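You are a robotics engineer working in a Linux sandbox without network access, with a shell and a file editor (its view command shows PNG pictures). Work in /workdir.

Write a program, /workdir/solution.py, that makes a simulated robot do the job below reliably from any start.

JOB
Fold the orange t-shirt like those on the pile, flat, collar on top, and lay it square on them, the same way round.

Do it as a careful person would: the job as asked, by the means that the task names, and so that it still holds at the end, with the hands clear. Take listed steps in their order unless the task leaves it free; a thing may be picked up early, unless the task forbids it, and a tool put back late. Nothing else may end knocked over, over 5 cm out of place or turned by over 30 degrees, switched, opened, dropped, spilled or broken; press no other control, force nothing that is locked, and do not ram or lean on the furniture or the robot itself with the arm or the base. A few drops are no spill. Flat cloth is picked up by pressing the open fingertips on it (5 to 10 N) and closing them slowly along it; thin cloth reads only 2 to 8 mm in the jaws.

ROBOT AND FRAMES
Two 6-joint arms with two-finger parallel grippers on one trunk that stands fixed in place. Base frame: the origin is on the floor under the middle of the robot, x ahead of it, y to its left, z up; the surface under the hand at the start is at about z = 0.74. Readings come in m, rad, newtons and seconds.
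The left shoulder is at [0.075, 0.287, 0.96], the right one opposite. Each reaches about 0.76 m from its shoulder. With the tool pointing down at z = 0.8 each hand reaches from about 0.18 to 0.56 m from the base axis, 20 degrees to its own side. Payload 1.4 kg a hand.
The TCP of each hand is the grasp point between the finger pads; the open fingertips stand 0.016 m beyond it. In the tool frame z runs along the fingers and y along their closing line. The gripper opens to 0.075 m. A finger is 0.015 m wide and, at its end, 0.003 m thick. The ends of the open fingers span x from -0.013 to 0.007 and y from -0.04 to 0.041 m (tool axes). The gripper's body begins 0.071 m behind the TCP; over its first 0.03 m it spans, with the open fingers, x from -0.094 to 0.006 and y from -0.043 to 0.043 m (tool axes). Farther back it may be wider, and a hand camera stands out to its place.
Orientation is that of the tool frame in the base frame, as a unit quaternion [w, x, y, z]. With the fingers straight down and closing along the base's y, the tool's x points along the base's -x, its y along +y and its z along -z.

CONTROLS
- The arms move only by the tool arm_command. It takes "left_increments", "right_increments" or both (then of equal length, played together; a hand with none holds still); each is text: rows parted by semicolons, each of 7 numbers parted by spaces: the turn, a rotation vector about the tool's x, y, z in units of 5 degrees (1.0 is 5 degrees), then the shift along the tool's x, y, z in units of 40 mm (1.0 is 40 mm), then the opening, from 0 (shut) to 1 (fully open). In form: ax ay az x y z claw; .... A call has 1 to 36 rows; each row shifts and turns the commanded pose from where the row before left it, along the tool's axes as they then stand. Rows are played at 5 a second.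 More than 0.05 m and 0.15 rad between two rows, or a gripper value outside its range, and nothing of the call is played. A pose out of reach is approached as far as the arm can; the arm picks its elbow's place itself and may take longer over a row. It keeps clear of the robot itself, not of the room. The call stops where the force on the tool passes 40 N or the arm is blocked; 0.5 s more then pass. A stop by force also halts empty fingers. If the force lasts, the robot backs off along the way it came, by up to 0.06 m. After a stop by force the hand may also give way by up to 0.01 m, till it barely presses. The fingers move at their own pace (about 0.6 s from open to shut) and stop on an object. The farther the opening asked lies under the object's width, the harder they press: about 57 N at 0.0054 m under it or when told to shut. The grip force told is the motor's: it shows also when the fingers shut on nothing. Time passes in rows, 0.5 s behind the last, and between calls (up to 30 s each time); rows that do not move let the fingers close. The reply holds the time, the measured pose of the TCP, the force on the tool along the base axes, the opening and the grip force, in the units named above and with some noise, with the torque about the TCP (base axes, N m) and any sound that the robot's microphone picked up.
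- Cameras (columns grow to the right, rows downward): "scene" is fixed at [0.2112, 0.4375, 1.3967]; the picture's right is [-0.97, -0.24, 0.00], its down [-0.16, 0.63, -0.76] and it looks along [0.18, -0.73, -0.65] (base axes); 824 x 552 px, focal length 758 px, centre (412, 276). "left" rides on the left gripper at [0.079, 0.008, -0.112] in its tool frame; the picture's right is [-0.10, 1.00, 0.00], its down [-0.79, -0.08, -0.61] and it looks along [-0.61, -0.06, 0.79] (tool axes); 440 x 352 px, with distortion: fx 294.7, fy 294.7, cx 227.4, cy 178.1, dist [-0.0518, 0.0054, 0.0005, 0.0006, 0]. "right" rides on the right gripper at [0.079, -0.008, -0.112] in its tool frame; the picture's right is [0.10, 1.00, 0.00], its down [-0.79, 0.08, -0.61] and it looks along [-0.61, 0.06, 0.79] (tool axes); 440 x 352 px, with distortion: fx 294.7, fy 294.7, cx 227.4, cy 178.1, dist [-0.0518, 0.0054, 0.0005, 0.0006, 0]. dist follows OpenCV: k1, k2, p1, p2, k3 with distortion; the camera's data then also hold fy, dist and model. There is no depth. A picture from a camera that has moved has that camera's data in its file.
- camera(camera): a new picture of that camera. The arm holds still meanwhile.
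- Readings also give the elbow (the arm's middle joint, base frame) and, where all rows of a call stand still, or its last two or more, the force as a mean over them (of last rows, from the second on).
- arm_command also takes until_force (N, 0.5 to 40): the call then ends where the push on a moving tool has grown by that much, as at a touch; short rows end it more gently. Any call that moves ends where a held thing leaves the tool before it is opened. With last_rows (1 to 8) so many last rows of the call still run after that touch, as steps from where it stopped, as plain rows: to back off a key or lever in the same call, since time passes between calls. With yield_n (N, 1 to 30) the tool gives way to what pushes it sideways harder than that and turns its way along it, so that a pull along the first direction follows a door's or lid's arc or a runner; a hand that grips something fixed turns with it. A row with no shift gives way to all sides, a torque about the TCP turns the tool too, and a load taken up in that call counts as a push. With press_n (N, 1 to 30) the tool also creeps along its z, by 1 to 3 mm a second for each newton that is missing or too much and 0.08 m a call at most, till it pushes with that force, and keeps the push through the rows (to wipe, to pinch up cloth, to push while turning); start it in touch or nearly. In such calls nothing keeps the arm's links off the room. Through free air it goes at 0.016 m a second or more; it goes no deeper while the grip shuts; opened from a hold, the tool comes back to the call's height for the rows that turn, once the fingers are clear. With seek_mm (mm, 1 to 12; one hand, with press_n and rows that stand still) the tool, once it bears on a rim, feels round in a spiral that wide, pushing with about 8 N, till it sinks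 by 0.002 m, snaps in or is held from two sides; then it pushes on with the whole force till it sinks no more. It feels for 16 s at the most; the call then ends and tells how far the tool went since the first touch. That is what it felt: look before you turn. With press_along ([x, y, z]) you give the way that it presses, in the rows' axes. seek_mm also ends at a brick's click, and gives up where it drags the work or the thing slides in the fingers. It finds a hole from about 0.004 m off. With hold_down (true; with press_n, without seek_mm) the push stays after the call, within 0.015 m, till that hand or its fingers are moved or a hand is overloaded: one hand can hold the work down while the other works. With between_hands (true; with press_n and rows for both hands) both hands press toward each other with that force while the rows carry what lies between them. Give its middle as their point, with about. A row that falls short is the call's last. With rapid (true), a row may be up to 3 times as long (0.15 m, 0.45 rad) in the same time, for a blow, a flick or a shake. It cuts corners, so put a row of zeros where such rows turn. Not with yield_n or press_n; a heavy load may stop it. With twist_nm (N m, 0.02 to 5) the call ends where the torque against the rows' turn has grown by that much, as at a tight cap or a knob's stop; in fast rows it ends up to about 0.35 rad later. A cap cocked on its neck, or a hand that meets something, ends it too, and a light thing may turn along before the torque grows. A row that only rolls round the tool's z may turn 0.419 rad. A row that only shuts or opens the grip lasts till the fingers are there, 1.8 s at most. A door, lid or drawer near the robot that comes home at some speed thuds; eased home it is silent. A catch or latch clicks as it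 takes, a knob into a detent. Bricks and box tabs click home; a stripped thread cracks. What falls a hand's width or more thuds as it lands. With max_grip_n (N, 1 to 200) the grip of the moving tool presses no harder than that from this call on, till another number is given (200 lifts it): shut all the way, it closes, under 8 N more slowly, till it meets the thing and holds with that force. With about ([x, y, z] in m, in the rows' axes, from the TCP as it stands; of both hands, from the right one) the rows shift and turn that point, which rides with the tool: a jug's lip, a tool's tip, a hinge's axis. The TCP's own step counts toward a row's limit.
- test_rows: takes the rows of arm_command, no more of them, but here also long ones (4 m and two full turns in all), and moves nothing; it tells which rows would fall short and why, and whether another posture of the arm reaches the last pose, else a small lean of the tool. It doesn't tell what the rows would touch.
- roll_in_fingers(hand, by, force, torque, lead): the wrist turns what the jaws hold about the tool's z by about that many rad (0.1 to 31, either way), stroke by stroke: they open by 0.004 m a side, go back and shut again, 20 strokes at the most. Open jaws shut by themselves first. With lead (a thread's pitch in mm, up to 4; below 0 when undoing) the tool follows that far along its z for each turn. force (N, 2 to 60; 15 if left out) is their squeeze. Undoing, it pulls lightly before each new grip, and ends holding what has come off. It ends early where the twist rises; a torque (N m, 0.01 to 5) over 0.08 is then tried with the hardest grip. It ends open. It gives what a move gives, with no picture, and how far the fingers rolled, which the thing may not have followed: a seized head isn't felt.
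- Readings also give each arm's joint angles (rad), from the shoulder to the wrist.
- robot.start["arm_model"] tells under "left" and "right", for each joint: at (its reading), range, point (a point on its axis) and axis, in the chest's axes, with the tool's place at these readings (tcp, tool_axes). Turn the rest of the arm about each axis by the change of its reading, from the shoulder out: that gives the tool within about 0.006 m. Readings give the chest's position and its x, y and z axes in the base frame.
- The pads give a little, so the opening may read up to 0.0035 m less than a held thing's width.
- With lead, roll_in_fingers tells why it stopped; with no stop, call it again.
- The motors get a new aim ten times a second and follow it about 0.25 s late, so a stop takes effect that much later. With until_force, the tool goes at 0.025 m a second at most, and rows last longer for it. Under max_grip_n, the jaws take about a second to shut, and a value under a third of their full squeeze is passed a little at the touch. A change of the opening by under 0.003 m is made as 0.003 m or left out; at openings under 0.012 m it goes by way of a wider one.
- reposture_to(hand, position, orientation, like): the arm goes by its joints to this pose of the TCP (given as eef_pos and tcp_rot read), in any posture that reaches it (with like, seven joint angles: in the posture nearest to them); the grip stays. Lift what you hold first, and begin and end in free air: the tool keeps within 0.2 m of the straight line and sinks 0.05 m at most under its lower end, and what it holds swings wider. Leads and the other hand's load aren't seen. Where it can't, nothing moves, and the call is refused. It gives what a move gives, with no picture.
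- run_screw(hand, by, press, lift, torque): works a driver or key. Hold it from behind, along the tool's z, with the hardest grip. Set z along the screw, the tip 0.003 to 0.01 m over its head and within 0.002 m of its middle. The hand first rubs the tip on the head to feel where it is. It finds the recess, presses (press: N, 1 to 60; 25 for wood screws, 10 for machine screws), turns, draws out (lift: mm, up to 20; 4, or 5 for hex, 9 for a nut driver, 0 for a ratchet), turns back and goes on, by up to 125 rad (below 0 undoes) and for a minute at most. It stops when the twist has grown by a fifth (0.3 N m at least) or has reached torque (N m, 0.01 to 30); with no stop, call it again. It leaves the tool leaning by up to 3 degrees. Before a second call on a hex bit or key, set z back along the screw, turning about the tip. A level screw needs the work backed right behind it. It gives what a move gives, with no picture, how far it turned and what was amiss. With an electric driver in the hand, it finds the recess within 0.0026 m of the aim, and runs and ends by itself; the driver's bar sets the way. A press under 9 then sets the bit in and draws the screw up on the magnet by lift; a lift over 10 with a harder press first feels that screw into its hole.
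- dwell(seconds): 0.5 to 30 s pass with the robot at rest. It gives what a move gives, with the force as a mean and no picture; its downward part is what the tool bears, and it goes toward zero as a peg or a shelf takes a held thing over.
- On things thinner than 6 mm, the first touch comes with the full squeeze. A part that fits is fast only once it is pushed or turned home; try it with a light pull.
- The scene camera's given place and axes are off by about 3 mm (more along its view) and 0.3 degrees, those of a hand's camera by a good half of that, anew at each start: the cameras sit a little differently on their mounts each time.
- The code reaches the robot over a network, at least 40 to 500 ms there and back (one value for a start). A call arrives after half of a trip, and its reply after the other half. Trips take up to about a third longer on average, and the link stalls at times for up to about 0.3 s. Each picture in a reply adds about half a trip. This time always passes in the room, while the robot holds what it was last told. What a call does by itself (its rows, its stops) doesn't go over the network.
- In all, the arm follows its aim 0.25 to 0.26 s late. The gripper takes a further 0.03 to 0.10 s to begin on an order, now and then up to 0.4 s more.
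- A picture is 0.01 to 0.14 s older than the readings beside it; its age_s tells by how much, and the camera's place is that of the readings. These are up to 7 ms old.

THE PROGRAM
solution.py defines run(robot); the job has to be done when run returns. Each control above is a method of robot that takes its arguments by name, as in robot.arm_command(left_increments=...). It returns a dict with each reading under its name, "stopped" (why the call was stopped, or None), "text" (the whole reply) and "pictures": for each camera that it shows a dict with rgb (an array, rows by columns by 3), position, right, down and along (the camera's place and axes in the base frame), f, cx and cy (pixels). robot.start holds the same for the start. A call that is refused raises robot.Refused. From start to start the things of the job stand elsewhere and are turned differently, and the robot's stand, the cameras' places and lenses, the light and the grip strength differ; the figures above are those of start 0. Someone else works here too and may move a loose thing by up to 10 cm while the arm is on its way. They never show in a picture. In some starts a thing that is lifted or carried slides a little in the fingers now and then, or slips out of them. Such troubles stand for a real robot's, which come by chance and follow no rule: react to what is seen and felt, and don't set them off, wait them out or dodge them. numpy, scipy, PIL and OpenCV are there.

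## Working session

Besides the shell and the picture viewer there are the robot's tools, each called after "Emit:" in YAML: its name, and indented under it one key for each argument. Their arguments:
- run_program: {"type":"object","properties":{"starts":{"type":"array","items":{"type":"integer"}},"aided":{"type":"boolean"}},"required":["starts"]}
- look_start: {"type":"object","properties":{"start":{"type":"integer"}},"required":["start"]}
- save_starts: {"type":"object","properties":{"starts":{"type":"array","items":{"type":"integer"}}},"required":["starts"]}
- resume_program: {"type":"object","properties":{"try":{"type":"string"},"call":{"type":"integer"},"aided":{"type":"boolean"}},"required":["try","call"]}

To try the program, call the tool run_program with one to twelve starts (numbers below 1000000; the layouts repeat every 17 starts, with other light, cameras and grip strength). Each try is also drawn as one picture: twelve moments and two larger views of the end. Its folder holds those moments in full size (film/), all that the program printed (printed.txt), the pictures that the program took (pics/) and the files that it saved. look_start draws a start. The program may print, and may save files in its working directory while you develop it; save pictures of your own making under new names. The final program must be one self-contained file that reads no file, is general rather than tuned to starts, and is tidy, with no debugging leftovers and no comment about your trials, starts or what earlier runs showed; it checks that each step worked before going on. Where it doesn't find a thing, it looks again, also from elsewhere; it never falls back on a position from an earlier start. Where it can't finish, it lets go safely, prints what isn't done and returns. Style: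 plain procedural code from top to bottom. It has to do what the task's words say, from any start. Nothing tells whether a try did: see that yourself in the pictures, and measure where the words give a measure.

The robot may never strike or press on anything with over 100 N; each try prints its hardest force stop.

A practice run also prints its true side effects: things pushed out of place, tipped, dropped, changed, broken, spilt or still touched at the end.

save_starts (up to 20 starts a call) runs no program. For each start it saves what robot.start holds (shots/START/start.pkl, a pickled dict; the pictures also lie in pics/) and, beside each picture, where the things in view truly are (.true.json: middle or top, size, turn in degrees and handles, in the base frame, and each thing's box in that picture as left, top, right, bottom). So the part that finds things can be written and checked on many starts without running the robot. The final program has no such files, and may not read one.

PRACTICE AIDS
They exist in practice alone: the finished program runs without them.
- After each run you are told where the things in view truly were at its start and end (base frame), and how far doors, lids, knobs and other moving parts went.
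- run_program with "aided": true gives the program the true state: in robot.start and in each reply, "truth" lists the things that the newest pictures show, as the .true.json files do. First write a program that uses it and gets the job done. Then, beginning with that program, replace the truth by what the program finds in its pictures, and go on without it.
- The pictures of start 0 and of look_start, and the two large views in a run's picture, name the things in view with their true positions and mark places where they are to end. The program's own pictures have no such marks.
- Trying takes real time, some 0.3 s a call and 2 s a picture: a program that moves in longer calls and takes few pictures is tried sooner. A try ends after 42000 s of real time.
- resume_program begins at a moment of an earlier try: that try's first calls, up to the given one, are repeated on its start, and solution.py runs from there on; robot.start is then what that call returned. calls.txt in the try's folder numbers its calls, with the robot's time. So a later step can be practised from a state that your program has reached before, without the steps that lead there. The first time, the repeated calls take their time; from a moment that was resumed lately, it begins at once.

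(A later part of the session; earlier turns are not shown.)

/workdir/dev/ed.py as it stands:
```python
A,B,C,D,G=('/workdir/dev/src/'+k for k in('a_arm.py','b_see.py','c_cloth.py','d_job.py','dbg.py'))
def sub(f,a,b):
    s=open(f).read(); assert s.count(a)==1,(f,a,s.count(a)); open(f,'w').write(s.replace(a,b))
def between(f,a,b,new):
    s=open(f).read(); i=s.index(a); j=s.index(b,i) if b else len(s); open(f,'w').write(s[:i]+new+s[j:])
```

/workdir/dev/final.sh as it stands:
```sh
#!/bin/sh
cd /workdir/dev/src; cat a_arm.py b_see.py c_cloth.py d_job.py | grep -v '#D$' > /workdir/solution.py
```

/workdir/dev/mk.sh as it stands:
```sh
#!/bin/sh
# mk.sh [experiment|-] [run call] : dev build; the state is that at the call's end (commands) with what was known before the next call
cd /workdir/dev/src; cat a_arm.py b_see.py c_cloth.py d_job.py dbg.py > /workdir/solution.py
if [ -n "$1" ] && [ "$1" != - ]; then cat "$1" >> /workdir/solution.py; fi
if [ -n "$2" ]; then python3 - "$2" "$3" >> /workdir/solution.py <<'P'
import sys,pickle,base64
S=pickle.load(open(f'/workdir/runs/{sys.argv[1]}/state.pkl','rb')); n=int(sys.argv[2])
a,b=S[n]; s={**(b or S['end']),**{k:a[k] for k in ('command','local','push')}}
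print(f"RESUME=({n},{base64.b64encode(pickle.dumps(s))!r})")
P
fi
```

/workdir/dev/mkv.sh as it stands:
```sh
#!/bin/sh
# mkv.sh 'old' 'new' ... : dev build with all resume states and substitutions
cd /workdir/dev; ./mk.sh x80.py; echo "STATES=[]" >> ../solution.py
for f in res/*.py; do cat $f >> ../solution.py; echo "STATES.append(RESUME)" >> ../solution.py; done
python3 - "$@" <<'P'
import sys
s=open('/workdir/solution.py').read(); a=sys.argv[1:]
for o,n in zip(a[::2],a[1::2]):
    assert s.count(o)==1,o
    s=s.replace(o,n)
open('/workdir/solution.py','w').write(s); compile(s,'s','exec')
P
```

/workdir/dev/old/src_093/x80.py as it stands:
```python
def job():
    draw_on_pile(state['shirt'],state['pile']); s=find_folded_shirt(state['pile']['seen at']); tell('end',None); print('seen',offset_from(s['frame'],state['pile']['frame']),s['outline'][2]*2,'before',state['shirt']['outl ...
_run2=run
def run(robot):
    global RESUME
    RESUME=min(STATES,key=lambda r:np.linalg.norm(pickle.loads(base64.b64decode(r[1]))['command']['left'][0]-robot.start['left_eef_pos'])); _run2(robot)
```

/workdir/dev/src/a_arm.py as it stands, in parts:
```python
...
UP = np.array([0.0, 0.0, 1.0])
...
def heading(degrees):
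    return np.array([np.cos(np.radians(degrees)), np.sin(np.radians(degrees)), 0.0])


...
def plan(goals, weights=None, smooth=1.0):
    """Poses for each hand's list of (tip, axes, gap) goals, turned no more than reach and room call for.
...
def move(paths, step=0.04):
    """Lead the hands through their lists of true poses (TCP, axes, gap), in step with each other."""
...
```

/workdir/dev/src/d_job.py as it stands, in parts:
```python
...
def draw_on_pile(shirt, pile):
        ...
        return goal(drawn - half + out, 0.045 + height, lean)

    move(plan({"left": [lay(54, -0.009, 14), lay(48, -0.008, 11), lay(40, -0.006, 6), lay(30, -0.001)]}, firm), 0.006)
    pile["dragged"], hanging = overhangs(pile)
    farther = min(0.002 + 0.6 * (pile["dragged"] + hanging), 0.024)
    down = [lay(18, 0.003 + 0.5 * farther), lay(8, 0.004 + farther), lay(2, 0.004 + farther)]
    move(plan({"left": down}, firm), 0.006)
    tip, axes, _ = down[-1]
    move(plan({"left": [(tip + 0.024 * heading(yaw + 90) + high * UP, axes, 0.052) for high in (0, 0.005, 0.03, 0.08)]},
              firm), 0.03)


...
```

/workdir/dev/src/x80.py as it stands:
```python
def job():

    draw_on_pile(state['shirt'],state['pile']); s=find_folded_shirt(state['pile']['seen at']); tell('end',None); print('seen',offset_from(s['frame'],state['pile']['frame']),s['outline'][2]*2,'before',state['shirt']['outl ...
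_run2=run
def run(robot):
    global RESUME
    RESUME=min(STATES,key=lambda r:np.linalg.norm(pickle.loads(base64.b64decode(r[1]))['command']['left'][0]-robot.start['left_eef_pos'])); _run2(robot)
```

```bash
cd /workdir/runs && for d in 10[0-9]* 11[0-5]* 125* 13[4-6]*; do echo -n "$d L$(( ${d##*start} % 17 )) "; tr '\n' ' ' < $d/printed.txt | sed -E 's/.*(after blue [^;]*);.*(s30 blue \[[^]]*\] -?[0-9]*).*/\1 | \2/' | cut -c1-90; echo; done | grep s30; grep -h "## even" 125*/log.txt
```

```text
100_start168 L15 start blue [0, 0] 0 sep 12 ; [93] off slide 0.03 hang -0.004 s30 blue [-11, 34] 4 sep 48 ;
101_start155 L2 start blue [0, 0] 0 sep 20 ; [96] off slide 0.027 hang -0.006 s30 blue [-9, 22] 2 sep 28 ;
102_start168 L15 after blue [-5, 15] 3.0 grey [1, 13] 0.0 seen [-13, 38] start blue [0, 0] 0 sep 12  | s30 
103_start172 L2 after blue [-1, 11] 1.0 grey [0, 4] -1.0 seen [6, 21] start blue [0, 0] 0 sep 21  | s30 bl
104_start166 L13 after blue [-1, 8] 2.0 grey [-1, 7] -1.0 seen [-4, 16] start blue [0, 0] 0 sep 16  | s30 b
105_start155 L2 after blue [-2, 7] 2.0 grey [1, 2] -1.0 seen [-7, 17] start blue [0, 0] 0 sep 20  | s30 bl
106_start172 L2 after blue [-1, 10] 1.0 grey [0, 4] -1.0 seen [6, 22] start blue [0, 0] 0 sep 21  | s30 bl
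107_start155 L2 after blue [-2, 8] 2.0 grey [1, 3] -1.0 seen [-8, 17] start blue [0, 0] 0 sep 20  | s30 bl
108_start166 L13 after blue [-1, 8] 2.0 grey [-1, 7] -1.0 seen [-3, 15] start blue [0, 0] 0 sep 16  | s30 b
109_start168 L15 after blue [-6, 17] 3.0 grey [0, 14] 0.0 seen [-13, 38] start blue [0, 0] 0 sep 12  | s30 
110_start168 L15 after blue [-5, 14] 2.0 grey [2, 11] -1.0 seen [-12, 36] start blue [0, 0] 0 sep 12  | s30
111_start166 L13 after blue [3, 11] -1.0 grey [-2, 6] -1.0 seen [1, 16] start blue [0, 0] 0 sep 16  | s30 b
112_start179 L9 after blue [1, 9] 0 grey [3, 2] -2 | s30 blue [-9, 13] -1
112_start181 L11 after blue [-2, 11] 2 grey [2, 6] -1 | s30 blue [-1, 1] 0
112_start182 L12 after blue [1, 10] 0 grey [0, 1] -2 | s30 blue [-5, 15] 0
112_start183 L13 after blue [0, 8] 0 grey [-2, 6] -1 | s30 blue [0, 0] 0
112_start185 L15 after blue [-1, 7] 1 grey [4, 8] -1 | s30 blue [0, 0] 0
112_start186 L16 after blue [1, 5] -1 grey [2, -5] -2 | s30 blue [0, 0] 0
112_start189 L2 after blue [3, 9] -1 grey [1, 3] -2 | s30 blue [0, 0] 0
112_start191 L4 after blue [1, 6] -1 grey [3, 4] -1 | s30 blue [0, 0] 0
112_start192 L5 after blue [3, 8] -1 grey [1, 2] -2 | s30 blue [0, 1] 0
112_start193 L6 after blue [1, 7] -1 grey [-1, 5] -1 | s30 blue [0, 0] 0
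112_start194 L7 after blue [4, 18] -1 grey [2, 9] -1 | s30 blue [0, 1] 0
112_start195 L8 after blue [3, 14] -1 grey [5, 9] -1 | s30 blue [-2, 8] 1
113_start182 L12 after blue [0, 0] 0 grey [-1, -9] -2 | s30 blue [0, 1] 0
114_start179 L9 after blue [0, 0] 0 grey [2, -7] -2 | s30 blue [-1, 3] 1
115_start181 L11 after blue [0, 0] 0 grey [4, -6] -3 | s30 blue [0, 1] 0
125_start196 L9 after blue [-1, 5] 1 grey [2, 3] -1 | s30 blue [-6, 20] 3
125_start197 L10 after blue [-2, 6] 1 grey [0, -1] -1 | s30 blue [0, 0] 0
125_start198 L11 after blue [-2, 9] 2 grey [3, 4] -1 | s30 blue [0, 2] 0
125_start199 L12 after blue [2, 14] 0 grey [0, 4] -1 | s30 blue [-2, 6] 0
125_start200 L13 after blue [1, 4] -1 grey [-1, 5] -1 | s30 blue [-5, 11] 1
125_start201 L14 after blue [2, 6] 0 grey [2, -5] -1 | s30 blue [-1, 0] 0
125_start202 L15 after blue [3, 9] -2 grey [5, 10] -2 | s30 blue [-4, 9] 1
125_start204 L0 after blue [1, 5] 0 grey [0, -2] -1 | s30 blue [-7, 24] 4
125_start206 L2 after blue [0, 8] 0 grey [0, 1] -2 | s30 blue [0, 0] 0
125_start209 L5 after blue [3, 8] -2 grey [1, 2] -2 | s30 blue [0, 0] 0
125_start211 L7 after blue [2, 16] 0 grey [1, 7] -1 | s30 blue [-18, 62] 10
134_start211 L7 after blue [0, 0] 0 grey [-1, -9] -1 | s30 blue [-1, 1] 0
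135_start204 L0 after blue [0, 0] 0 grey [0, -7] -1 | s30 blue [-8, 21] 2
136_start196 L9 after blue [0, 0] 0 grey [4, -2] -2 | s30 blue [-9, 20] 1
## even [-0.    -0.117] 0.0026600475132544377 0.1020222621186059
## even [ 0.004 -0.111] 0.006290268828826773 0.10086556081671884
## even [ 0.001 -0.115] 0.0038129690465567023 0.10036463017130123
## even [ 0.004 -0.111] 0.006623980806068519 0.10093124696256509
## even [ 0.003 -0.114] 0.007623907565699195 0.10083276200189967
## even [ 0.001 -0.113] 0.0075894330789427755 0.10097677080753556
## even [-0.    -0.117] 0.005661430629173347 0.10142818725491684
## even [ 0.005 -0.117] 0.008733268873171829 0.10195889932744596
## even [-0.001 -0.117] 0.003790099081486309 0.10184564310738448
## even [ 0.002 -0.115] 0.006925863860718917 0.1022433342487913
## even [ 0.001 -0.116] 0.006641544719485748 0.10197658219047305
```

```bash
cd /workdir/dev && cat > /tmp/e.py <<'E'
from ed import *
sub(D,"""    move(plan({"left": [(tip + 0.024 * heading(yaw + 90) + high * UP, axes, 0.052) for high in (0, 0.005, 0.03, 0.08)]},
              firm), 0.03)
""","""    away = [(tip + 0.024 * heading(yaw + 90) + high * UP, axes, 0.052) for high in (0.004, 0.007, 0.03, 0.08)]
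    move(plan({"left": away}, firm), 0.03)
""")
E
PYTHONPATH=. python3 /tmp/e.py; ./mkv.sh '(-0.097, radius - 0.023, 15), (-0.079, radius - 0.015, 15)' '(-0.1, radius - 0.023, 15), (-0.082, radius - 0.014, 15)' '(-0.061, radius + 0.01, 15), (-0.052, radius + 0.021, 15), (-0.037, radius + 0.021, 15)' '(-0.068, radius + 0.012, 15), (-0.06, radius + 0.026, 15), (-0.044, radius + 0.025, 15)'
```

```text
(no output)
```

Emit:
resume_program:
  try: "125_start204"
  call: 95
  aided: true

```text
start 204: the program ran to its end; ended at 227 s after 15 calls; force stops 0; side effects: none; picture: runs/137_start204/film.png
truly, at the start (base frame, m): orange t-shirt middle [0.457, -0.049, 0.742], its own corners (two of the hem, then the upper outer ends) [[0.19, -0.221, 0.742], [0.205, 0.144, 0.742], [0.594, 0.221, 0.743], [0.573, -0.328, 0.743]], the middle of its top edge [0.681, -0.057, 0.742], 100% lying open; folded blue t-shirt middle [0.383, 0.349, 0.771], turned -95.0 degrees; folded grey t-shirt middle [0.383, 0.346, 0.75], turned -96.0 degrees
truly, at the end (base frame, m): orange t-shirt middle [0.377, 0.36, 0.796], its own corners (two of the hem, then the upper outer ends) [[0.493, 0.358, 0.793], [0.494, 0.338, 0.793], [0.413, 0.401, 0.799], [0.355, 0.345, 0.79]], the middle of its top edge [0.482, 0.354, 0.792], 24% lying open; folded blue t-shirt middle [0.378, 0.374, 0.771], turned -93.0 degrees; folded grey t-shirt middle [0.383, 0.347, 0.75], turned -96.0 degrees
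after blue [0, 0] 0 grey [0, -7] -1; start blue [0, 0] 0 sep 12 ; [106] off slide 0.023 hang 0.001
s30 blue [-8, 19] 2 sep 21 ; end blue [-8, 19] 2 [[-115, -75, 60], [105, -96, 35], [88, 104, 65], [-100, 94, 56]] sep 20 top 0.826
seen [0.    0.006 1.158] [0.224 0.196] before [0.232 0.193]
```

Emit:
resume_program:
  try: "125_start196"
  call: 103
  aided: true

```text
start 196: the program ran to its end; ended at 289 s after 16 calls; force stops 0; side effects: none; picture: runs/138_start196/film.png
truly, at the start (base frame, m): orange t-shirt middle [0.447, -0.016, 0.742], its own corners (two of the hem, then the upper outer ends) [[0.176, -0.181, 0.742], [0.2, 0.183, 0.742], [0.591, 0.25, 0.743], [0.556, -0.298, 0.743]], the middle of its top edge [0.67, -0.03, 0.742], 100% lying open; folded blue t-shirt middle [0.502, 0.432, 0.771], turned -68.0 degrees; folded grey t-shirt middle [0.504, 0.435, 0.75], turned -70.0 degrees
truly, at the end (base frame, m): orange t-shirt middle [0.493, 0.431, 0.795], its own corners (two of the hem, then the upper outer ends) [[0.581, 0.495, 0.784], [0.593, 0.48, 0.791], [0.524, 0.489, 0.804], [0.492, 0.408, 0.79]], the middle of its top edge [0.588, 0.479, 0.797], 25% lying open; folded blue t-shirt middle [0.485, 0.451, 0.771], turned -65.0 degrees; folded grey t-shirt middle [0.503, 0.436, 0.75], turned -69.0 degrees
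after blue [0, 0] 0 grey [4, -2] -2; start blue [0, 0] 0 sep 21 ; [115] off slide 0.026 hang -0.012
s30 blue [-7, 19] 2 sep 29 ; end blue [-7, 19] 2 [[-111, -104, 48], [96, -107, 49], [84, 97, 78], [-108, 90, 57]] sep 20 top 0.823
seen [-0.006 -0.002  3.583] [0.224 0.205] before [0.232 0.201]
```

Emit:
resume_program:
  try: "125_start211"
  call: 95
  aided: true

```text
start 211: the program ran to its end; ended at 230 s after 16 calls; force stops 0; side effects: none; picture: runs/139_start211/film.png
truly, at the start (base frame, m): orange t-shirt middle [0.456, -0.009, 0.742], its own corners (two of the hem, then the upper outer ends) [[0.211, -0.21, 0.742], [0.183, 0.154, 0.742], [0.562, 0.275, 0.743], [0.603, -0.273, 0.743]], the middle of its top edge [0.679, 0.008, 0.742], 100% lying open; folded blue t-shirt middle [0.435, 0.427, 0.771], turned -89.0 degrees; folded grey t-shirt middle [0.435, 0.429, 0.75], turned -90.0 degrees
truly, at the end (base frame, m): orange t-shirt middle [0.429, 0.442, 0.795], its own corners (two of the hem, then the upper outer ends) [[0.542, 0.48, 0.788], [0.553, 0.439, 0.794], [0.454, 0.5, 0.798], [0.425, 0.41, 0.793]], the middle of its top edge [0.533, 0.449, 0.797], 25% lying open; folded blue t-shirt middle [0.437, 0.443, 0.771], turned -89.0 degrees; folded grey t-shirt middle [0.436, 0.434, 0.75], turned -90.0 degrees
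after blue [0, 0] 0 grey [-1, -9] -1; start blue [0, 0] 0 sep 19 ; [107] off slide -0.004 hang 0.004
s30 blue [0, 0] 0 sep 47 ; end blue [0, 0] 0 [[-104, -108, 46], [121, -88, 37], [95, 100, 53], [-115, 83, 56]] sep 43 top 0.822
seen [-0.002 -0.     5.129] [0.222 0.2  ] before [0.237 0.2  ]
```

```bash
cd /workdir/dev && head -c 1500 src/x7[0-9].py | cut -c1-260 | head -120
```

```text
==> src/x70.py <==
def side_pose(frame, d, others, hand='right', z=0.8):
    mount = orthonormal(np.array([[-0.1 * SIDE[hand], 1, 0], [-0.79, -0.08 * SIDE[hand], -0.61],[-0.61, -0.06 * SIDE[hand], 0.79]]).T)
    dd,el,r,roll=(a.ravel() for a in np.meshgrid(np.radians(d+np.degrees(frame[2])+np.arange(-40,41,10)),np.radians(np.arange(10,56,5)),[0.24,0.28,0.32,0.36,0.4],np.radians(np.arange(0,360,15))))
    off=np.c_[np.cos(dd)*np.cos(el),np.sin(dd)*np.cos(el),np.sin(el)]; cam=np.r_[frame[:2],z]+r[:,None]*off; along=-off
    down=unit(-UP+along*along[:,2:]); down=down*np.cos(roll)[:,None]+np.cross(along,down)*np.sin(roll)[:,None]
    axes=np.stack([np.cross(down,along),down,along],-1)@mount.T; places=cam-axes@np.array([0.079,0.008*SIDE[hand],-0.112])
    f,b=strains(hand,places,axes,OPEN); ang=joints(hand,places,axes)[0]
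    good=(f<-0.004).all(1)&(np.abs(ang[:,3:])<[1.42,1.4,1.93]).all(1)&(places[:,0]>0.2)&((b[0][...,2]-b[1]).min(1)>0.8)
    for pose in others: good[good]=overlaps((b[0][good],b[1]),balls_of(OTHER[hand],*pose)).max(-1)<-0.01
    k=np.where(good,-el-1.0*np.abs(wrapped(dd-np.radians(d)-frame[2]))-0.05*np.abs(wrapped(roll))-r,-99).argmax()
    log('side',good.sum(),np.degrees([dd[k],el[k],roll[k]]),r[k]); return places[k],axes[k],OPEN
END=-1; SEE=(0,2,4,6)
def job():
    pile=state['pile']; shirt=find_folded_shirt(state['shirt']['frame'][:2]); tell("start",None)
    if END>0 and shirt['frame'][0]<0.37:
        goal=shirt['frame']+[0.39-shirt['frame'][0],0.05,0,0]; slide_folded(shirt[
==> src/x71.py <==
def nudge(frame, goal):
    shift = goal[:2] - frame[:2]
    shift = shift + 0.004 * unit(shift)
    angle = wrapped(goal[2] - frame[2])
    slide([np.r_[frame[:2] + share * shift, share * angle] for share in np.linspace(0, 1, 4)], PILE_TOP - 0.001, frame[2])
def job():
    pile=state['pile']; B0['b']={'centre':[*pile['frame'][:2],0],'yaw':np.degrees(pile['frame'][2])-90}
    shirt=find_folded_shirt(pile['seen at']); print(offset_from(shirt['frame'],pile['frame']),shirt['outline'][2]*2); tell('end',None)
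    for k in range(2):
        nudge(shirt['frame'],pile['frame'])
        shirt=find_folded_shirt(pile['seen at']); print(offset_from(shirt['frame'],pile['frame']),shirt['outline'][2]*2); tell('end',None)
        if np.linalg.norm(offset_from(shirt['frame'],pile['frame'])[:2])<0.008: break

==> src/x72.py <==
def job():
    pile=state['pile']; B0['b']={'centre':[*pile['frame'][:2],0],'yaw':np.degrees(pile['frame'][2])-90}
    shirt=find_folded_shirt(pile['seen at']); tell('end',None)
    pat_flat(shirt)
    check_square(find_folded_shirt(pile['seen at']),pile)

==> src/x73.py <==
_attempt=attempt
COUNT=[0]
def attempt(step,*a):
    if step is not fold_side or COUNT[0]>=2: raise Trouble('stop')
    COUNT[0]+=1; _attempt(step,*a)

==> src/x74.py <==
def _run(robot):
    def go(gaps,**k):
        rows=';'.join(f'0 0 0 0 0 {0.01*(-1)**i:.3f} {g/75:.5f}' for i,g in enumerate(gaps))
        r=robot.arm_command(left_increments=rows,right_increments=rows,**k)
        return ' '.join(f"{r[h+'_finger_gap']*1000:.1f}:{r[h+'_finger_force']:.0f}" for h in HANDS)
    state['robot']=robot; state['command']={}; begin(robot)
    for name,gaps in (('A',list(np.linspace(45,0,8))+[0]),('B',list(np.linspace(75,0,8))+[0]),('C',[45,38,31,24,17,12,0,0])):
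        out=[]
        for k in range(8):
            go([gaps[0]]*2); out.append(go(gaps))
        print(name,' | '.join(out))

==> src/x75.py <==
def _run(robot):
    begin(robot); shirt=find_shirt(); frame=shirt['frame']; yaw=np.degrees(frame[2]); out=[]
    V=[(0,0.006),(2,0.006),(4.5,0.003),(4.5,0.006),(4.5,0.01),(7.5,0.006),(7.5,0.01),(11,0.006)]
    rng=np.random.default_rng(int(frame[0]*1e6)); V=[V[k] for k in rng.permutation(8)]
    for side,hand in ((1,'right'),(-1,'left')):
        for j,along in enumerate((0.014,0.09,0.165,0.24)):
            lean,press=V.pop()
            try:
                spot=placed([along,side*0.158],frame); inward=yaw-90*side
                axes=turn(np.radians(11)*heading(yaw+90))@tool(yaw,lean,inward)
                g={'spot':spot,'axes':axes,'across':heading(inward),'gap':0.045,'outward':unit(spot-shoulder(hand)[:2])}
                if j==0: g=plan_pinches({hand:(spot,inward)},0.045,lean)[hand]
                past=np.maximum(goal_over(g,0.04)[0],[0.215,-1,0]),tool(yaw,-28),0.045
                travel(poses_for({hand:(past[0]+0.04*UP,*past[1:])})); move(plan({hand:[past]*2}))
                with suppress(Trouble): settle(hand,shirt); state['local'][hand][0]*=(j==0)
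                move({hand:hover(g)})
                with suppress(Trouble): pinch({hand:g},press)
                r=state['reply']; a=gap_of(hand),r[hand+'_finger_force'],r[hand+'_ft_force'][2]
                move({hand:[pinch_pose(g,TABLE+0.012,0.0)]*2}); b=gap_of(hand)
                move({hand:[pinch_pose(g,TABLE+0.003,0.0),pinch_pose(g,TABLE+0.003,0.025),pinch_pose(g,TABLE+0.003,0.045),pinch_pose(g,TABLE+0.0
==> src/x76.py <==
_run2=_run
def _run(robot):
    robot.start=dict(robot.start); robot.start['pictures']={'scene':robot.r.camera(camera='scene')['pictures']['scene']}; _run2(robot)

==> src/x77.py <==
def job():
    show(); take_view('left'); take_view('right')
    shirt=state['shirt']; yaw=np.degrees(shirt['frame'][2])
    for hand in HANDS: make_up_lag(hand)
    paths=plan({h:brush_off(tip_of(aim_of(h)),aim_of(h)[1],heading(yaw+180-60*SIDE[h])) for h in HANDS},smooth=4)
    move({h:p[:2] for h,p in paths.items()}); show()
    move({h:p[2:] for h,p in paths.items()}); show(); take_view('left'); take_view('right')
    print('\n'.join(t for t in TXT if 'blue' in t))

==> src/x78.py <==
_move=move; STEP=[0]
def move(paths,step=0.04):
    if step in (0.012,0.007,0.006) and len(paths['left'])>1:
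        for p in paths['left']:
            _move({'left':[p]},step); take_view('left'); b=[k for k in TRUTH.values() if 'blue' in k['name']][0]; o=[k for k in TRUTH.values() if 'corners' in k][0]; b0=B0['b']
            fr=np.r_[b0['centre'][:2],np.radians(b0['yaw']+90),1]; f=lambda p:(within(p,fr)*1000).round().astype(int).tolist()
            C=sorted([f(c)+[round((c[2]-0.74)*1000)] for c in o['corners']],key=lambda c:c[1])[:2]; t=tip_of(true_pose('left'))
            print('hand',f(t)[1],round((t[2]-.74)*1000),'blue',f(b['centre'])[1],round(b['centre'][2]*1000-771),b['tilt'],'far',*sorted(C),'sep',round(np.linalg.norm(np.subtract(*o['own_corners'][:2]))*1e3))
    else: _move(paths,step)
def job(): draw_on_pile(state['shirt'],state['pile']); look_at('left',state['pile']['seen at']); tell('end',None)

==> src/x79.py <==
def status(label=''):
    b=[k for k in TRUTH.values() if 'blue' in k['name']][0]; o=[k for k in TRUTH.values() if 'corners' in k][0]; b0=B0.setdefault('b',b)
    fr=np.r_[b0['centre'][:2],np.radians(b0['yaw']+90),1]; f=lambda p:(within(p,fr)*1000).round().astype(int).tolist()
    C=sorted([f(c)+[round((c[2]-0.74)*1000)] for c in o['corners']],key=lambda c:c[1])[:2]; t=tip_of(true_pose('left'))
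    print(label,'hand',f(t)[1],round((t[2]-.74)*1000),'blue',f(b['centre'])[1],'far',*sorted(C),'sep',round(np.linalg.norm(np.subtract(*o['own_corners'][:2]))*1e3))
def side_pose(frame,hand='right'):
    mount = orthonormal(np.array([[-0.1 * SIDE[hand], 1, 0], [-0.79, -0.08 * SIDE[hand], -0.61],[-0.61, -0.06 * SIDE[hand], 0.79]]).T)
    dd,el,r,roll,pan=(a.ravel() for a in np.meshgrid(frame[2]+np.radians(180+np.arange(0,41,5)),np.radians(np.arange(5,41,5)),[0.26,0.3,0.34],np.radians(np.arange(0,360,15)),np.radians([-15,0,15])))
    off=np.c_[np.cos(dd)*np.cos(el),np.sin(dd)*np.cos(el),np.sin(el)]; cam=np.r_[placed([0,-0.115],frame),0.79]+r[:,None]*off
    along=-np.c_[np.cos(dd+pan)*np.cos(el),np.sin(dd+pan)*np.cos(el),np.sin(el)]
    down=unit(-UP+along*along[:,2:]); down=down*np.cos(roll)[:,None]+np.cross(along,down)*np.sin(roll)[:,None]
    axes=np.stack([np.cross(down,along),down,along],-1)@mount.T; places=cam-axes@np.array([0.079,0.008*SIDE[hand],-0.112])
    f,b=strains(hand,places,axes,OPEN); ang=joints(hand,places,axes)[0]; L=balls_of('left',*aim_of('left'))
```

```bash
cd /workdir/dev && sed 's/x80.py/${X:-x80.py}/' mkv.sh > /tmp/k && cat /tmp/k > mkv.sh && X=x78.py ./mkv.sh
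```

```text
(no output)
```

Emit:
resume_program:
  try: "125_start204"
  call: 95
  aided: true

```text
start 204: the program ran to its end; ended at 200 s after 3 calls; force stops 0; side effects: work tee is still touched; picture: runs/140_start204/film.png
truly, at the start (base frame, m): orange t-shirt middle [0.457, -0.049, 0.742], its own corners (two of the hem, then the upper outer ends) [[0.19, -0.221, 0.742], [0.205, 0.144, 0.742], [0.594, 0.221, 0.743], [0.573, -0.328, 0.743]], the middle of its top edge [0.681, -0.057, 0.742], 100% lying open; folded blue t-shirt middle [0.383, 0.349, 0.771], turned -95.0 degrees; folded grey t-shirt middle [0.383, 0.346, 0.75], turned -96.0 degrees
truly, at the end (base frame, m): orange t-shirt middle [0.363, 0.077, 0.754], its own corners (two of the hem, then the upper outer ends) [[0.489, 0.074, 0.754], [0.478, 0.073, 0.75], [0.395, 0.111, 0.757], [0.329, 0.061, 0.751]], the middle of its top edge [0.466, 0.062, 0.761], 25% lying open; folded grey t-shirt middle [0.383, 0.347, 0.75], turned -96.0 degrees; folded blue t-shirt middle [0.384, 0.354, 0.771], turned -95.0 degrees
after blue [0, 0] 0 grey [0, -7] -1; start blue [0, 0] 0 sep 12 ; [98] EXC Trouble('a shirt is no longer where it was seen') ['job:1305', 'draw_on_pile:1075', 'check_place:843']
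```

Emit:
resume_program:
  try: "125_start196"
  call: 103
  aided: true

```text
start 196: the program ran to its end; ended at 255 s after 3 calls; force stops 0; side effects: work tee is still touched; picture: runs/141_start196/film.png
truly, at the start (base frame, m): orange t-shirt middle [0.447, -0.016, 0.742], its own corners (two of the hem, then the upper outer ends) [[0.176, -0.181, 0.742], [0.2, 0.183, 0.742], [0.591, 0.25, 0.743], [0.556, -0.298, 0.743]], the middle of its top edge [0.67, -0.03, 0.742], 100% lying open; folded blue t-shirt middle [0.502, 0.432, 0.771], turned -68.0 degrees; folded grey t-shirt middle [0.504, 0.435, 0.75], turned -70.0 degrees
truly, at the end (base frame, m): orange t-shirt middle [0.603, 0.175, 0.752], its own corners (two of the hem, then the upper outer ends) [[0.705, 0.253, 0.756], [0.69, 0.24, 0.748], [0.632, 0.231, 0.761], [0.598, 0.146, 0.75]], the middle of its top edge [0.701, 0.22, 0.756], 27% lying open; folded grey t-shirt middle [0.503, 0.436, 0.75], turned -69.0 degrees; folded blue t-shirt middle [0.499, 0.436, 0.771], turned -67.0 degrees
after blue [0, 0] 0 grey [4, -2] -2; start blue [0, 0] 0 sep 21 ; [98] EXC Trouble('a shirt is no longer where it was seen') ['job:1305', 'draw_on_pile:1075', 'check_place:843']
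```

```bash
cd /workdir/dev && tail -4 src/x80.py >> src/x78.py && X=x78.py ./mkv.sh
```

```text
(no output)
```

Emit:
resume_program:
  try: "125_start204"
  call: 95
  aided: true

```text
start 204: the program ran to its end; ended at 237 s after 41 calls; force stops 0; side effects: none; picture: runs/142_start204/film.png
truly, at the start (base frame, m): orange t-shirt middle [0.457, -0.049, 0.742], its own corners (two of the hem, then the upper outer ends) [[0.19, -0.221, 0.742], [0.205, 0.144, 0.742], [0.594, 0.221, 0.743], [0.573, -0.328, 0.743]], the middle of its top edge [0.681, -0.057, 0.742], 100% lying open; folded blue t-shirt middle [0.383, 0.349, 0.771], turned -95.0 degrees; folded grey t-shirt middle [0.383, 0.346, 0.75], turned -96.0 degrees
truly, at the end (base frame, m): orange t-shirt middle [0.378, 0.359, 0.796], its own corners (two of the hem, then the upper outer ends) [[0.494, 0.357, 0.792], [0.494, 0.336, 0.793], [0.412, 0.399, 0.798], [0.355, 0.344, 0.79]], the middle of its top edge [0.482, 0.353, 0.792], 24% lying open; folded blue t-shirt middle [0.381, 0.365, 0.771], turned -95.0 degrees
after blue [0, 0] 0 grey [0, -7] -1; start blue [0, 0] 0 sep 12 ; hand -233 112 blue 0 0 0 far [-93, -316, 19] [113, -333, 8] sep 12
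hand -169 110 blue 0 0 0 far [-115, -265, 19] [92, -267, 9] sep 15
hand -95 123 blue 0 0 0 far [-123, -179, 17] [83, -190, 9] sep 13
hand -77 130 blue 0 0 0 far [-121, -165, 16] [84, -171, 10] sep 15
hand -60 154 blue 0 0 0 far [-116, -135, 22] [87, -142, 23] sep 18
hand -51 166 blue 0 0 0 far [-115, -128, 35] [107, -120, 26] sep 23
hand -36 167 blue 6 0 0 far [-119, -118, 41] [104, -116, 17] sep 25
hand -18 161 blue 11 0 0 far [-120, -113, 44] [103, -106, 21] sep 24
hand -16 162 blue 11 0 0 far [-119, -111, 46] [104, -106, 23] sep 24
hand -2 156 blue 11 0 0 far [-118, -108, 50] [105, -103, 31] sep 24
hand 15 141 blue 11 0 0 far [-118, -106, 56] [105, -103, 33] sep 24
hand 34 120 blue 11 0 0 far [-119, -91, 52] [105, -104, 37] sep 19
[127] off slide 0.013 hang 0.005
s30 blue [-4, 11] 0 sep 19 ; hand 57 91 blue 11 0 0 far [-117, -83, 57] [104, -104, 38] sep 17
hand 71 68 blue 11 0 0 far [-114, -77, 59] [105, -101, 41] sep 18
hand 72 53 blue 11 0 0 far [-112, -76, 62] [105, -101, 42] sep 19
end blue [-4, 11] 0 [[-114, -77, 59], [105, -101, 41], [116, 77, 52], [-98, 92, 56]] sep 21 top 0.826
```

Emit:
resume_program:
  try: "125_start196"
  call: 103
  aided: true

```text
start 196: the program ran to its end; ended at 304 s after 42 calls; force stops 0; side effects: none; picture: runs/143_start196/film.png
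truly, at the start (base frame, m): orange t-shirt middle [0.447, -0.016, 0.742], its own corners (two of the hem, then the upper outer ends) [[0.176, -0.181, 0.742], [0.2, 0.183, 0.742], [0.591, 0.25, 0.743], [0.556, -0.298, 0.743]], the middle of its top edge [0.67, -0.03, 0.742], 100% lying open; folded blue t-shirt middle [0.502, 0.432, 0.771], turned -68.0 degrees; folded grey t-shirt middle [0.504, 0.435, 0.75], turned -70.0 degrees
truly, at the end (base frame, m): orange t-shirt middle [0.491, 0.428, 0.795], its own corners (two of the hem, then the upper outer ends) [[0.585, 0.486, 0.792], [0.596, 0.473, 0.792], [0.523, 0.486, 0.802], [0.488, 0.403, 0.791]], the middle of its top edge [0.589, 0.474, 0.795], 25% lying open; folded blue t-shirt middle [0.499, 0.436, 0.771], turned -67.0 degrees; folded grey t-shirt middle [0.503, 0.436, 0.75], turned -69.0 degrees
after blue [0, 0] 0 grey [4, -2] -2; start blue [0, 0] 0 sep 21 ; hand -226 112 blue 0 0 0 far [-97, -337, 6] [105, -337, 4] sep 13
hand -174 116 blue 0 0 0 far [-104, -287, 5] [99, -279, 4] sep 11
hand -101 128 blue 0 0 0 far [-116, -199, 3] [86, -204, 4] sep 9
hand -84 134 blue 0 0 0 far [-119, -182, 2] [83, -194, 3] sep 8
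hand -65 160 blue 0 0 0 far [-104, -161, 19] [88, -147, 4] sep 15
hand -56 170 blue 0 0 0 far [-108, -141, 12] [88, -137, 11] sep 18
hand -42 171 blue 0 0 0 far [-112, -132, 12] [86, -137, 17] sep 18
hand -25 165 blue 0 0 0 far [-109, -134, 24] [87, -133, 23] sep 19
hand -21 169 blue 0 0 0 far [-104, -135, 41] [89, -130, 32] sep 20
hand -5 160 blue 0 0 0 far [-110, -128, 35] [88, -130, 35] sep 19
hand 13 145 blue 0 0 0 far [-116, -118, 33] [87, -130, 38] sep 18
hand 35 124 blue 0 0 0 far [-117, -113, 43] [89, -119, 52] sep 18
[136] off slide 0.007 hang 0.007
s30 blue [0, 0] 0 sep 18 ; hand 56 95 blue 0 0 0 far [-117, -106, 48] [87, -117, 53] sep 18
hand 67 69 blue 0 0 0 far [-115, -103, 52] [86, -115, 54] sep 17
hand 70 54 blue 0 0 0 far [-115, -102, 54] [87, -112, 57] sep 17
end blue [0, 0] 0 [[-116, -103, 51], [87, -114, 53], [98, 87, 43], [-103, 90, 53]] sep 17 top 0.826
```

```bash
cd /workdir/dev && ./mkv.sh 'path[2:5]}, 0.012)' 'path[2:5]}, 0.008)' 'path[5:]}, 0.007)' 'path[5:]}, 0.003)'
```

```text
(no output)
```

Emit:
resume_program:
  try: "125_start204"
  call: 95
  aided: true

```text
start 204: the program ran to its end; ended at 233 s after 15 calls; force stops 0; side effects: none; picture: runs/144_start204/film.png
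truly, at the start (base frame, m): orange t-shirt middle [0.457, -0.049, 0.742], its own corners (two of the hem, then the upper outer ends) [[0.19, -0.221, 0.742], [0.205, 0.144, 0.742], [0.594, 0.221, 0.743], [0.573, -0.328, 0.743]], the middle of its top edge [0.681, -0.057, 0.742], 100% lying open; folded blue t-shirt middle [0.383, 0.349, 0.771], turned -95.0 degrees; folded grey t-shirt middle [0.383, 0.346, 0.75], turned -96.0 degrees
truly, at the end (base frame, m): orange t-shirt middle [0.378, 0.363, 0.796], its own corners (two of the hem, then the upper outer ends) [[0.494, 0.364, 0.793], [0.494, 0.347, 0.793], [0.412, 0.402, 0.798], [0.354, 0.349, 0.79]], the middle of its top edge [0.484, 0.357, 0.794], 24% lying open; folded blue t-shirt middle [0.379, 0.38, 0.771], turned -91.0 degrees; folded grey t-shirt middle [0.383, 0.347, 0.75], turned -96.0 degrees
after blue [0, 0] 0 grey [0, -7] -1; start blue [0, 0] 0 sep 12 ; [106] off slide 0.031 hang -0.007
s30 blue [-7, 25] 4 sep 17 ; end blue [-7, 25] 4 [[-112, -75, 59], [110, -86, 37], [115, 84, 50], [-101, 95, 56]] sep 17 top 0.826
seen [-0.     0.008  1.364] [0.225 0.194] before [0.232 0.193]
```

Emit:
resume_program:
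  try: "125_start196"
  call: 103
  aided: true

```text
start 196: the program ran to its end; ended at 294 s after 16 calls; force stops 0; side effects: none; picture: runs/145_start196/film.png
truly, at the start (base frame, m): orange t-shirt middle [0.447, -0.016, 0.742], its own corners (two of the hem, then the upper outer ends) [[0.176, -0.181, 0.742], [0.2, 0.183, 0.742], [0.591, 0.25, 0.743], [0.556, -0.298, 0.743]], the middle of its top edge [0.67, -0.03, 0.742], 100% lying open; folded blue t-shirt middle [0.502, 0.432, 0.771], turned -68.0 degrees; folded grey t-shirt middle [0.504, 0.435, 0.75], turned -70.0 degrees
truly, at the end (base frame, m): orange t-shirt middle [0.492, 0.427, 0.795], its own corners (two of the hem, then the upper outer ends) [[0.586, 0.492, 0.79], [0.599, 0.471, 0.791], [0.523, 0.486, 0.801], [0.49, 0.404, 0.79]], the middle of its top edge [0.588, 0.476, 0.791], 25% lying open; folded blue t-shirt middle [0.49, 0.44, 0.771], turned -68.0 degrees; folded grey t-shirt middle [0.503, 0.436, 0.75], turned -69.0 degrees
after blue [0, 0] 0 grey [4, -2] -2; start blue [0, 0] 0 sep 21 ; [115] off slide 0.013 hang 0.004
s30 blue [-7, 7] -1 sep 28 ; end blue [-7, 7] -1 [[-116, -104, 55], [109, -95, 45], [85, 99, 68], [-103, 88, 51]] sep 25 top 0.826
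seen [-0.006 -0.002  3.06 ] [0.227 0.205] before [0.232 0.201]
```

```bash
cd /workdir/dev && ./final.sh && python3 fake.py 2>&1 | tail -18 | tr '\n' ';' ; cp ../solution.py old/final_146.py; rm -rf old/src_146; cp -r src old/src_146; awk 'length>120' ../solution.py; python3 -m pyflakes ../solution.py 2>&1 | head -3
```

```text
0 folded t=241 {};1 folded t=236 {};2 folded t=235 {};3 folded t=237 {'r1': (0.004, 0)};4 folded t=255 {'r1': (0.005, 0)};5 folded t=243 {};6 folded t=236 {'r5': (0.009, 0)};7 folded t=232 {};8 folded t=234 {};9 folded t=247 {};10 folded t=255 {'r1': (0.004, 0)};11 folded t=237 {};12 folded t=234 {};13 folded t=237 {'r1': (0.004, 0), 'r5': (0.011, 0)};14 folded t=236 {};15 folded t=242 {'r1': (0.004, 0)};16 folded t=236 {};
python3.13: No module named pyflakes
```

Emit:
run_program:
  starts: [213,214,215,216,217,218,219,220,221,222,223,224]

```text
start 213: the program ran to its end; ended at 309 s after 124 calls; force stops 0; side effects: none; picture: runs/146_start213/film.png
truly, at the start (base frame, m): orange t-shirt middle [0.447, -0.016, 0.742], its own corners (two of the hem, then the upper outer ends) [[0.176, -0.181, 0.742], [0.2, 0.183, 0.742], [0.591, 0.25, 0.743], [0.556, -0.298, 0.743]], the middle of its top edge [0.67, -0.03, 0.742], 100% lying open; folded blue t-shirt middle [0.503, 0.432, 0.771], turned -68.0 degrees; folded grey t-shirt middle [0.504, 0.435, 0.75], turned -70.0 degrees
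truly, at the end (base frame, m): orange t-shirt middle [0.494, 0.435, 0.794], its own corners (two of the hem, then the upper outer ends) [[0.586, 0.501, 0.798], [0.597, 0.477, 0.792], [0.518, 0.505, 0.799], [0.492, 0.414, 0.796]], the middle of its top edge [0.59, 0.49, 0.798], 26% lying open; folded blue t-shirt middle [0.49, 0.445, 0.771], turned -67.0 degrees; folded grey t-shirt middle [0.503, 0.436, 0.75], turned -69.0 degrees
The t-shirt lies folded on the pile.

start 214: the program ran to its end; ended at 337 s after 139 calls; force stops 0; side effects: none; picture: runs/146_start214/film.png
truly, at the start (base frame, m): orange t-shirt middle [0.523, -0.108, 0.742], its own corners (two of the hem, then the upper outer ends) [[0.249, -0.268, 0.742], [0.279, 0.095, 0.742], [0.672, 0.155, 0.743], [0.627, -0.392, 0.742]], the middle of its top edge [0.746, -0.126, 0.742], 100% lying open; folded blue t-shirt middle [0.535, 0.381, 0.771], turned -108.0 degrees; folded grey t-shirt middle [0.535, 0.38, 0.75], turned -109.0 degrees
truly, at the end (base frame, m): orange t-shirt middle [0.536, 0.392, 0.793], its own corners (two of the hem, then the upper outer ends) [[0.626, 0.365, 0.79], [0.636, 0.329, 0.79], [0.602, 0.405, 0.797], [0.532, 0.388, 0.794]], the middle of its top edge [0.643, 0.359, 0.79], 27% lying open; folded blue t-shirt middle [0.539, 0.387, 0.771], turned -109.0 degrees; folded grey t-shirt middle [0.536, 0.381, 0.75], turned -109.0 degrees
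The t-shirt lies folded on the pile.

start 215: the program ran to its end; ended at 258 s after 118 calls; force stops 0; side effects: none; picture: runs/146_start215/film.png
truly, at the start (base frame, m): orange t-shirt middle [0.481, -0.057, 0.742], its own corners (two of the hem, then the upper outer ends) [[0.204, -0.212, 0.742], [0.241, 0.151, 0.742], [0.635, 0.203, 0.743], [0.579, -0.343, 0.743]], the middle of its top edge [0.704, -0.08, 0.742], 100% lying open; folded blue t-shirt middle [0.399, 0.404, 0.771], turned -69.0 degrees; folded grey t-shirt middle [0.401, 0.408, 0.75], turned -70.0 degrees
truly, at the end (base frame, m): orange t-shirt middle [0.39, 0.431, 0.793], its own corners (two of the hem, then the upper outer ends) [[0.471, 0.496, 0.79], [0.497, 0.451, 0.789], [0.415, 0.416, 0.794], [0.402, 0.416, 0.79]], the middle of its top edge [0.492, 0.484, 0.784], 29% lying open; folded blue t-shirt middle [0.382, 0.426, 0.771], turned -66.0 degrees; folded grey t-shirt middle [0.397, 0.413, 0.75], turned -68.0 degrees
Not done: the folded t-shirt does not lie square on the pile (it is off by up to 2.7 cm and 2 degrees).

start 216: the program ran to its end; ended at 256 s after 125 calls; force stops 0; side effects: none; picture: runs/146_start216/film.png
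truly, at the start (base frame, m): orange t-shirt middle [0.462, -0.022, 0.742], its own corners (two of the hem, then the upper outer ends) [[0.199, -0.2, 0.742], [0.205, 0.164, 0.743], [0.593, 0.25, 0.743], [0.585, -0.299, 0.743]], the middle of its top edge [0.686, -0.026, 0.742], 100% lying open; folded blue t-shirt middle [0.442, 0.472, 0.771], turned -91.0 degrees; folded grey t-shirt middle [0.442, 0.472, 0.75], turned -93.0 degrees
truly, at the end (base frame, m): orange t-shirt middle [0.436, 0.479, 0.795], its own corners (two of the hem, then the upper outer ends) [[0.548, 0.499, 0.783], [0.545, 0.466, 0.791], [0.484, 0.536, 0.813], [0.42, 0.452, 0.799]], the middle of its top edge [0.548, 0.478, 0.794], 24% lying open; folded blue t-shirt middle [0.442, 0.481, 0.771], turned -92.0 degrees; folded grey t-shirt middle [0.442, 0.473, 0.75], turned -93.0 degrees
The t-shirt lies folded on the pile.

start 217: the program ran to its end; ended at 261 s after 127 calls; force stops 0; side effects: none; picture: runs/146_start217/film.png
truly, at the start (base frame, m): orange t-shirt middle [0.542, -0.135, 0.742], its own corners (two of the hem, then the upper outer ends) [[0.253, -0.266, 0.742], [0.321, 0.093, 0.743], [0.717, 0.111, 0.742], [0.615, -0.428, 0.743]], the middle of its top edge [0.762, -0.177, 0.742], 100% lying open; folded blue t-shirt middle [0.427, 0.36, 0.771], turned -117.0 degrees; folded grey t-shirt middle [0.428, 0.365, 0.75], turned -118.0 degrees
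truly, at the end (base frame, m): orange t-shirt middle [0.43, 0.371, 0.793], its own corners (two of the hem, then the upper outer ends) [[0.536, 0.323, 0.791], [0.522, 0.292, 0.789], [0.5, 0.403, 0.797], [0.417, 0.344, 0.79]], the middle of its top edge [0.53, 0.32, 0.793], 26% lying open; folded blue t-shirt middle [0.434, 0.367, 0.771], turned -118.0 degrees; folded grey t-shirt middle [0.428, 0.365, 0.75], turned -118.0 degrees
The t-shirt lies folded on the pile.

start 218: the program ran to its end; ended at 299 s after 118 calls; force stops 0; side effects: none; picture: runs/146_start218/film.png
truly, at the start (base frame, m): orange t-shirt middle [0.443, -0.125, 0.742], its own corners (two of the hem, then the upper outer ends) [[0.194, -0.322, 0.742], [0.173, 0.043, 0.743], [0.554, 0.157, 0.743], [0.585, -0.391, 0.743]], the middle of its top edge [0.667, -0.112, 0.742], 100% lying open; folded blue t-shirt middle [0.461, 0.351, 0.771], turned -99.0 degrees; folded grey t-shirt middle [0.462, 0.345, 0.75], turned -100.0 degrees
truly, at the end (base frame, m): orange t-shirt middle [0.463, 0.368, 0.794], its own corners (two of the hem, then the upper outer ends) [[0.581, 0.372, 0.79], [0.571, 0.36, 0.795], [0.505, 0.416, 0.794], [0.461, 0.324, 0.791]], the middle of its top edge [0.566, 0.341, 0.794], 24% lying open; folded blue t-shirt middle [0.465, 0.358, 0.771], turned -100.0 degrees; folded grey t-shirt middle [0.462, 0.346, 0.75], turned -100.0 degrees
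The t-shirt lies folded on the pile.

start 219: the program ran to its end; ended at 264 s after 115 calls; force stops 0; side effects: none; picture: runs/146_start219/film.png
truly, at the start (base frame, m): orange t-shirt middle [0.493, -0.005, 0.742], its own corners (two of the hem, then the upper outer ends) [[0.231, -0.184, 0.742], [0.236, 0.181, 0.743], [0.624, 0.267, 0.743], [0.616, -0.282, 0.743]], the middle of its top edge [0.717, -0.009, 0.742], 100% lying open; folded blue t-shirt middle [0.515, 0.451, 0.771], turned -72.0 degrees; folded grey t-shirt middle [0.517, 0.458, 0.75], turned -74.0 degrees
truly, at the end (base frame, m): orange t-shirt middle [0.505, 0.457, 0.794], its own corners (two of the hem, then the upper outer ends) [[0.603, 0.509, 0.791], [0.622, 0.488, 0.793], [0.537, 0.509, 0.798], [0.505, 0.43, 0.792]], the middle of its top edge [0.607, 0.49, 0.792], 25% lying open; folded blue t-shirt middle [0.5, 0.47, 0.771], turned -70.0 degrees; folded grey t-shirt middle [0.516, 0.459, 0.75], turned -73.0 degrees
The t-shirt lies folded on the pile.

start 220: the program ran to its end; ended at 252 s after 119 calls; force stops 0; side effects: none; picture: runs/146_start220/film.png
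truly, at the start (base frame, m): orange t-shirt middle [0.457, -0.112, 0.742], its own corners (two of the hem, then the upper outer ends) [[0.193, -0.289, 0.742], [0.201, 0.075, 0.742], [0.589, 0.159, 0.743], [0.578, -0.389, 0.742]], the middle of its top edge [0.681, -0.117, 0.742], 100% lying open; folded blue t-shirt middle [0.356, 0.334, 0.771], turned -98.0 degrees; folded grey t-shirt middle [0.357, 0.328, 0.75], turned -100.0 degrees
truly, at the end (base frame, m): orange t-shirt middle [0.361, 0.353, 0.793], its own corners (two of the hem, then the upper outer ends) [[0.474, 0.356, 0.79], [0.478, 0.326, 0.795], [0.403, 0.388, 0.798], [0.351, 0.33, 0.79]], the middle of its top edge [0.471, 0.344, 0.792], 26% lying open; folded blue t-shirt middle [0.354, 0.37, 0.771], turned -96.0 degrees; folded grey t-shirt middle [0.357, 0.329, 0.75], turned -100.0 degrees
The t-shirt lies folded on the pile.

start 221: the program ran to its end; ended at 240 s after 116 calls; force stops 0; side effects: none; picture: runs/146_start221/film.png
truly, at the start (base frame, m): orange t-shirt middle [0.457, -0.049, 0.742], its own corners (two of the hem, then the upper outer ends) [[0.19, -0.221, 0.742], [0.205, 0.144, 0.742], [0.594, 0.221, 0.743], [0.573, -0.328, 0.743]], the middle of its top edge [0.681, -0.057, 0.742], 100% lying open; folded blue t-shirt middle [0.383, 0.349, 0.771], turned -95.0 degrees; folded grey t-shirt middle [0.383, 0.346, 0.75], turned -96.0 degrees
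truly, at the end (base frame, m): orange t-shirt middle [0.38, 0.365, 0.794], its own corners (two of the hem, then the upper outer ends) [[0.498, 0.372, 0.794], [0.488, 0.363, 0.791], [0.434, 0.402, 0.798], [0.395, 0.335, 0.79]], the middle of its top edge [0.486, 0.357, 0.795], 25% lying open; folded blue t-shirt middle [0.385, 0.359, 0.771], turned -95.0 degrees; folded grey t-shirt middle [0.383, 0.347, 0.75], turned -96.0 degrees
The t-shirt lies folded on the pile.

start 222: the program ran to its end; ended at 265 s after 119 calls; force stops 0; side effects: none; picture: runs/146_start222/film.png
truly, at the start (base frame, m): orange t-shirt middle [0.442, -0.038, 0.742], its own corners (two of the hem, then the upper outer ends) [[0.187, -0.227, 0.742], [0.178, 0.138, 0.742], [0.562, 0.24, 0.743], [0.576, -0.309, 0.743]], the middle of its top edge [0.666, -0.032, 0.742], 100% lying open; folded blue t-shirt middle [0.422, 0.395, 0.771], turned -94.0 degrees; folded grey t-shirt middle [0.422, 0.392, 0.75], turned -96.0 degrees
truly, at the end (base frame, m): orange t-shirt middle [0.421, 0.407, 0.794], its own corners (two of the hem, then the upper outer ends) [[0.527, 0.399, 0.794], [0.514, 0.387, 0.791], [0.481, 0.452, 0.795], [0.426, 0.367, 0.79]], the middle of its top edge [0.535, 0.398, 0.805], 25% lying open; folded blue t-shirt middle [0.424, 0.401, 0.771], turned -96.0 degrees; folded grey t-shirt middle [0.422, 0.393, 0.75], turned -96.0 degrees
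Trying again: the arm fell short of its way (out of reach).
The t-shirt lies folded on the pile.

start 223: the program ran to its end; ended at 245 s after 117 calls; force stops 0; side effects: none; picture: runs/146_start223/film.png
truly, at the start (base frame, m): orange t-shirt middle [0.436, -0.041, 0.742], its own corners (two of the hem, then the upper outer ends) [[0.176, -0.223, 0.742], [0.177, 0.142, 0.743], [0.563, 0.233, 0.743], [0.562, -0.316, 0.743]], the middle of its top edge [0.66, -0.042, 0.742], 100% lying open; folded blue t-shirt middle [0.388, 0.411, 0.771], turned -61.0 degrees; folded grey t-shirt middle [0.388, 0.412, 0.75], turned -63.0 degrees
truly, at the end (base frame, m): orange t-shirt middle [0.375, 0.435, 0.794], its own corners (two of the hem, then the upper outer ends) [[0.454, 0.511, 0.79], [0.468, 0.485, 0.789], [0.404, 0.501, 0.795], [0.392, 0.413, 0.8]], the middle of its top edge [0.471, 0.499, 0.79], 25% lying open; folded blue t-shirt middle [0.359, 0.445, 0.771], turned -57.0 degrees; folded grey t-shirt middle [0.387, 0.415, 0.75], turned -63.0 degrees
The t-shirt lies folded on the pile.

start 224: the program ran to its end; ended at 262 s after 129 calls; force stops 0; side effects: none; picture: runs/146_start224/film.png
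truly, at the start (base frame, m): orange t-shirt middle [0.514, -0.114, 0.742], its own corners (two of the hem, then the upper outer ends) [[0.252, -0.293, 0.742], [0.257, 0.071, 0.742], [0.644, 0.158, 0.743], [0.637, -0.39, 0.743]], the middle of its top edge [0.738, -0.117, 0.742], 100% lying open; folded blue t-shirt middle [0.501, 0.345, 0.771], turned -96.0 degrees
truly, at the end (base frame, m): orange t-shirt middle [0.502, 0.353, 0.794], its own corners (two of the hem, then the upper outer ends) [[0.606, 0.37, 0.789], [0.614, 0.298, 0.79], [0.533, 0.327, 0.789], [0.473, 0.37, 0.789]], the middle of its top edge [0.614, 0.343, 0.788], 28% lying open; folded blue t-shirt middle [0.503, 0.352, 0.771], turned -96.0 degrees; folded grey t-shirt middle [0.502, 0.342, 0.75], turned -97.0 degrees
The t-shirt lies folded on the pile.
```

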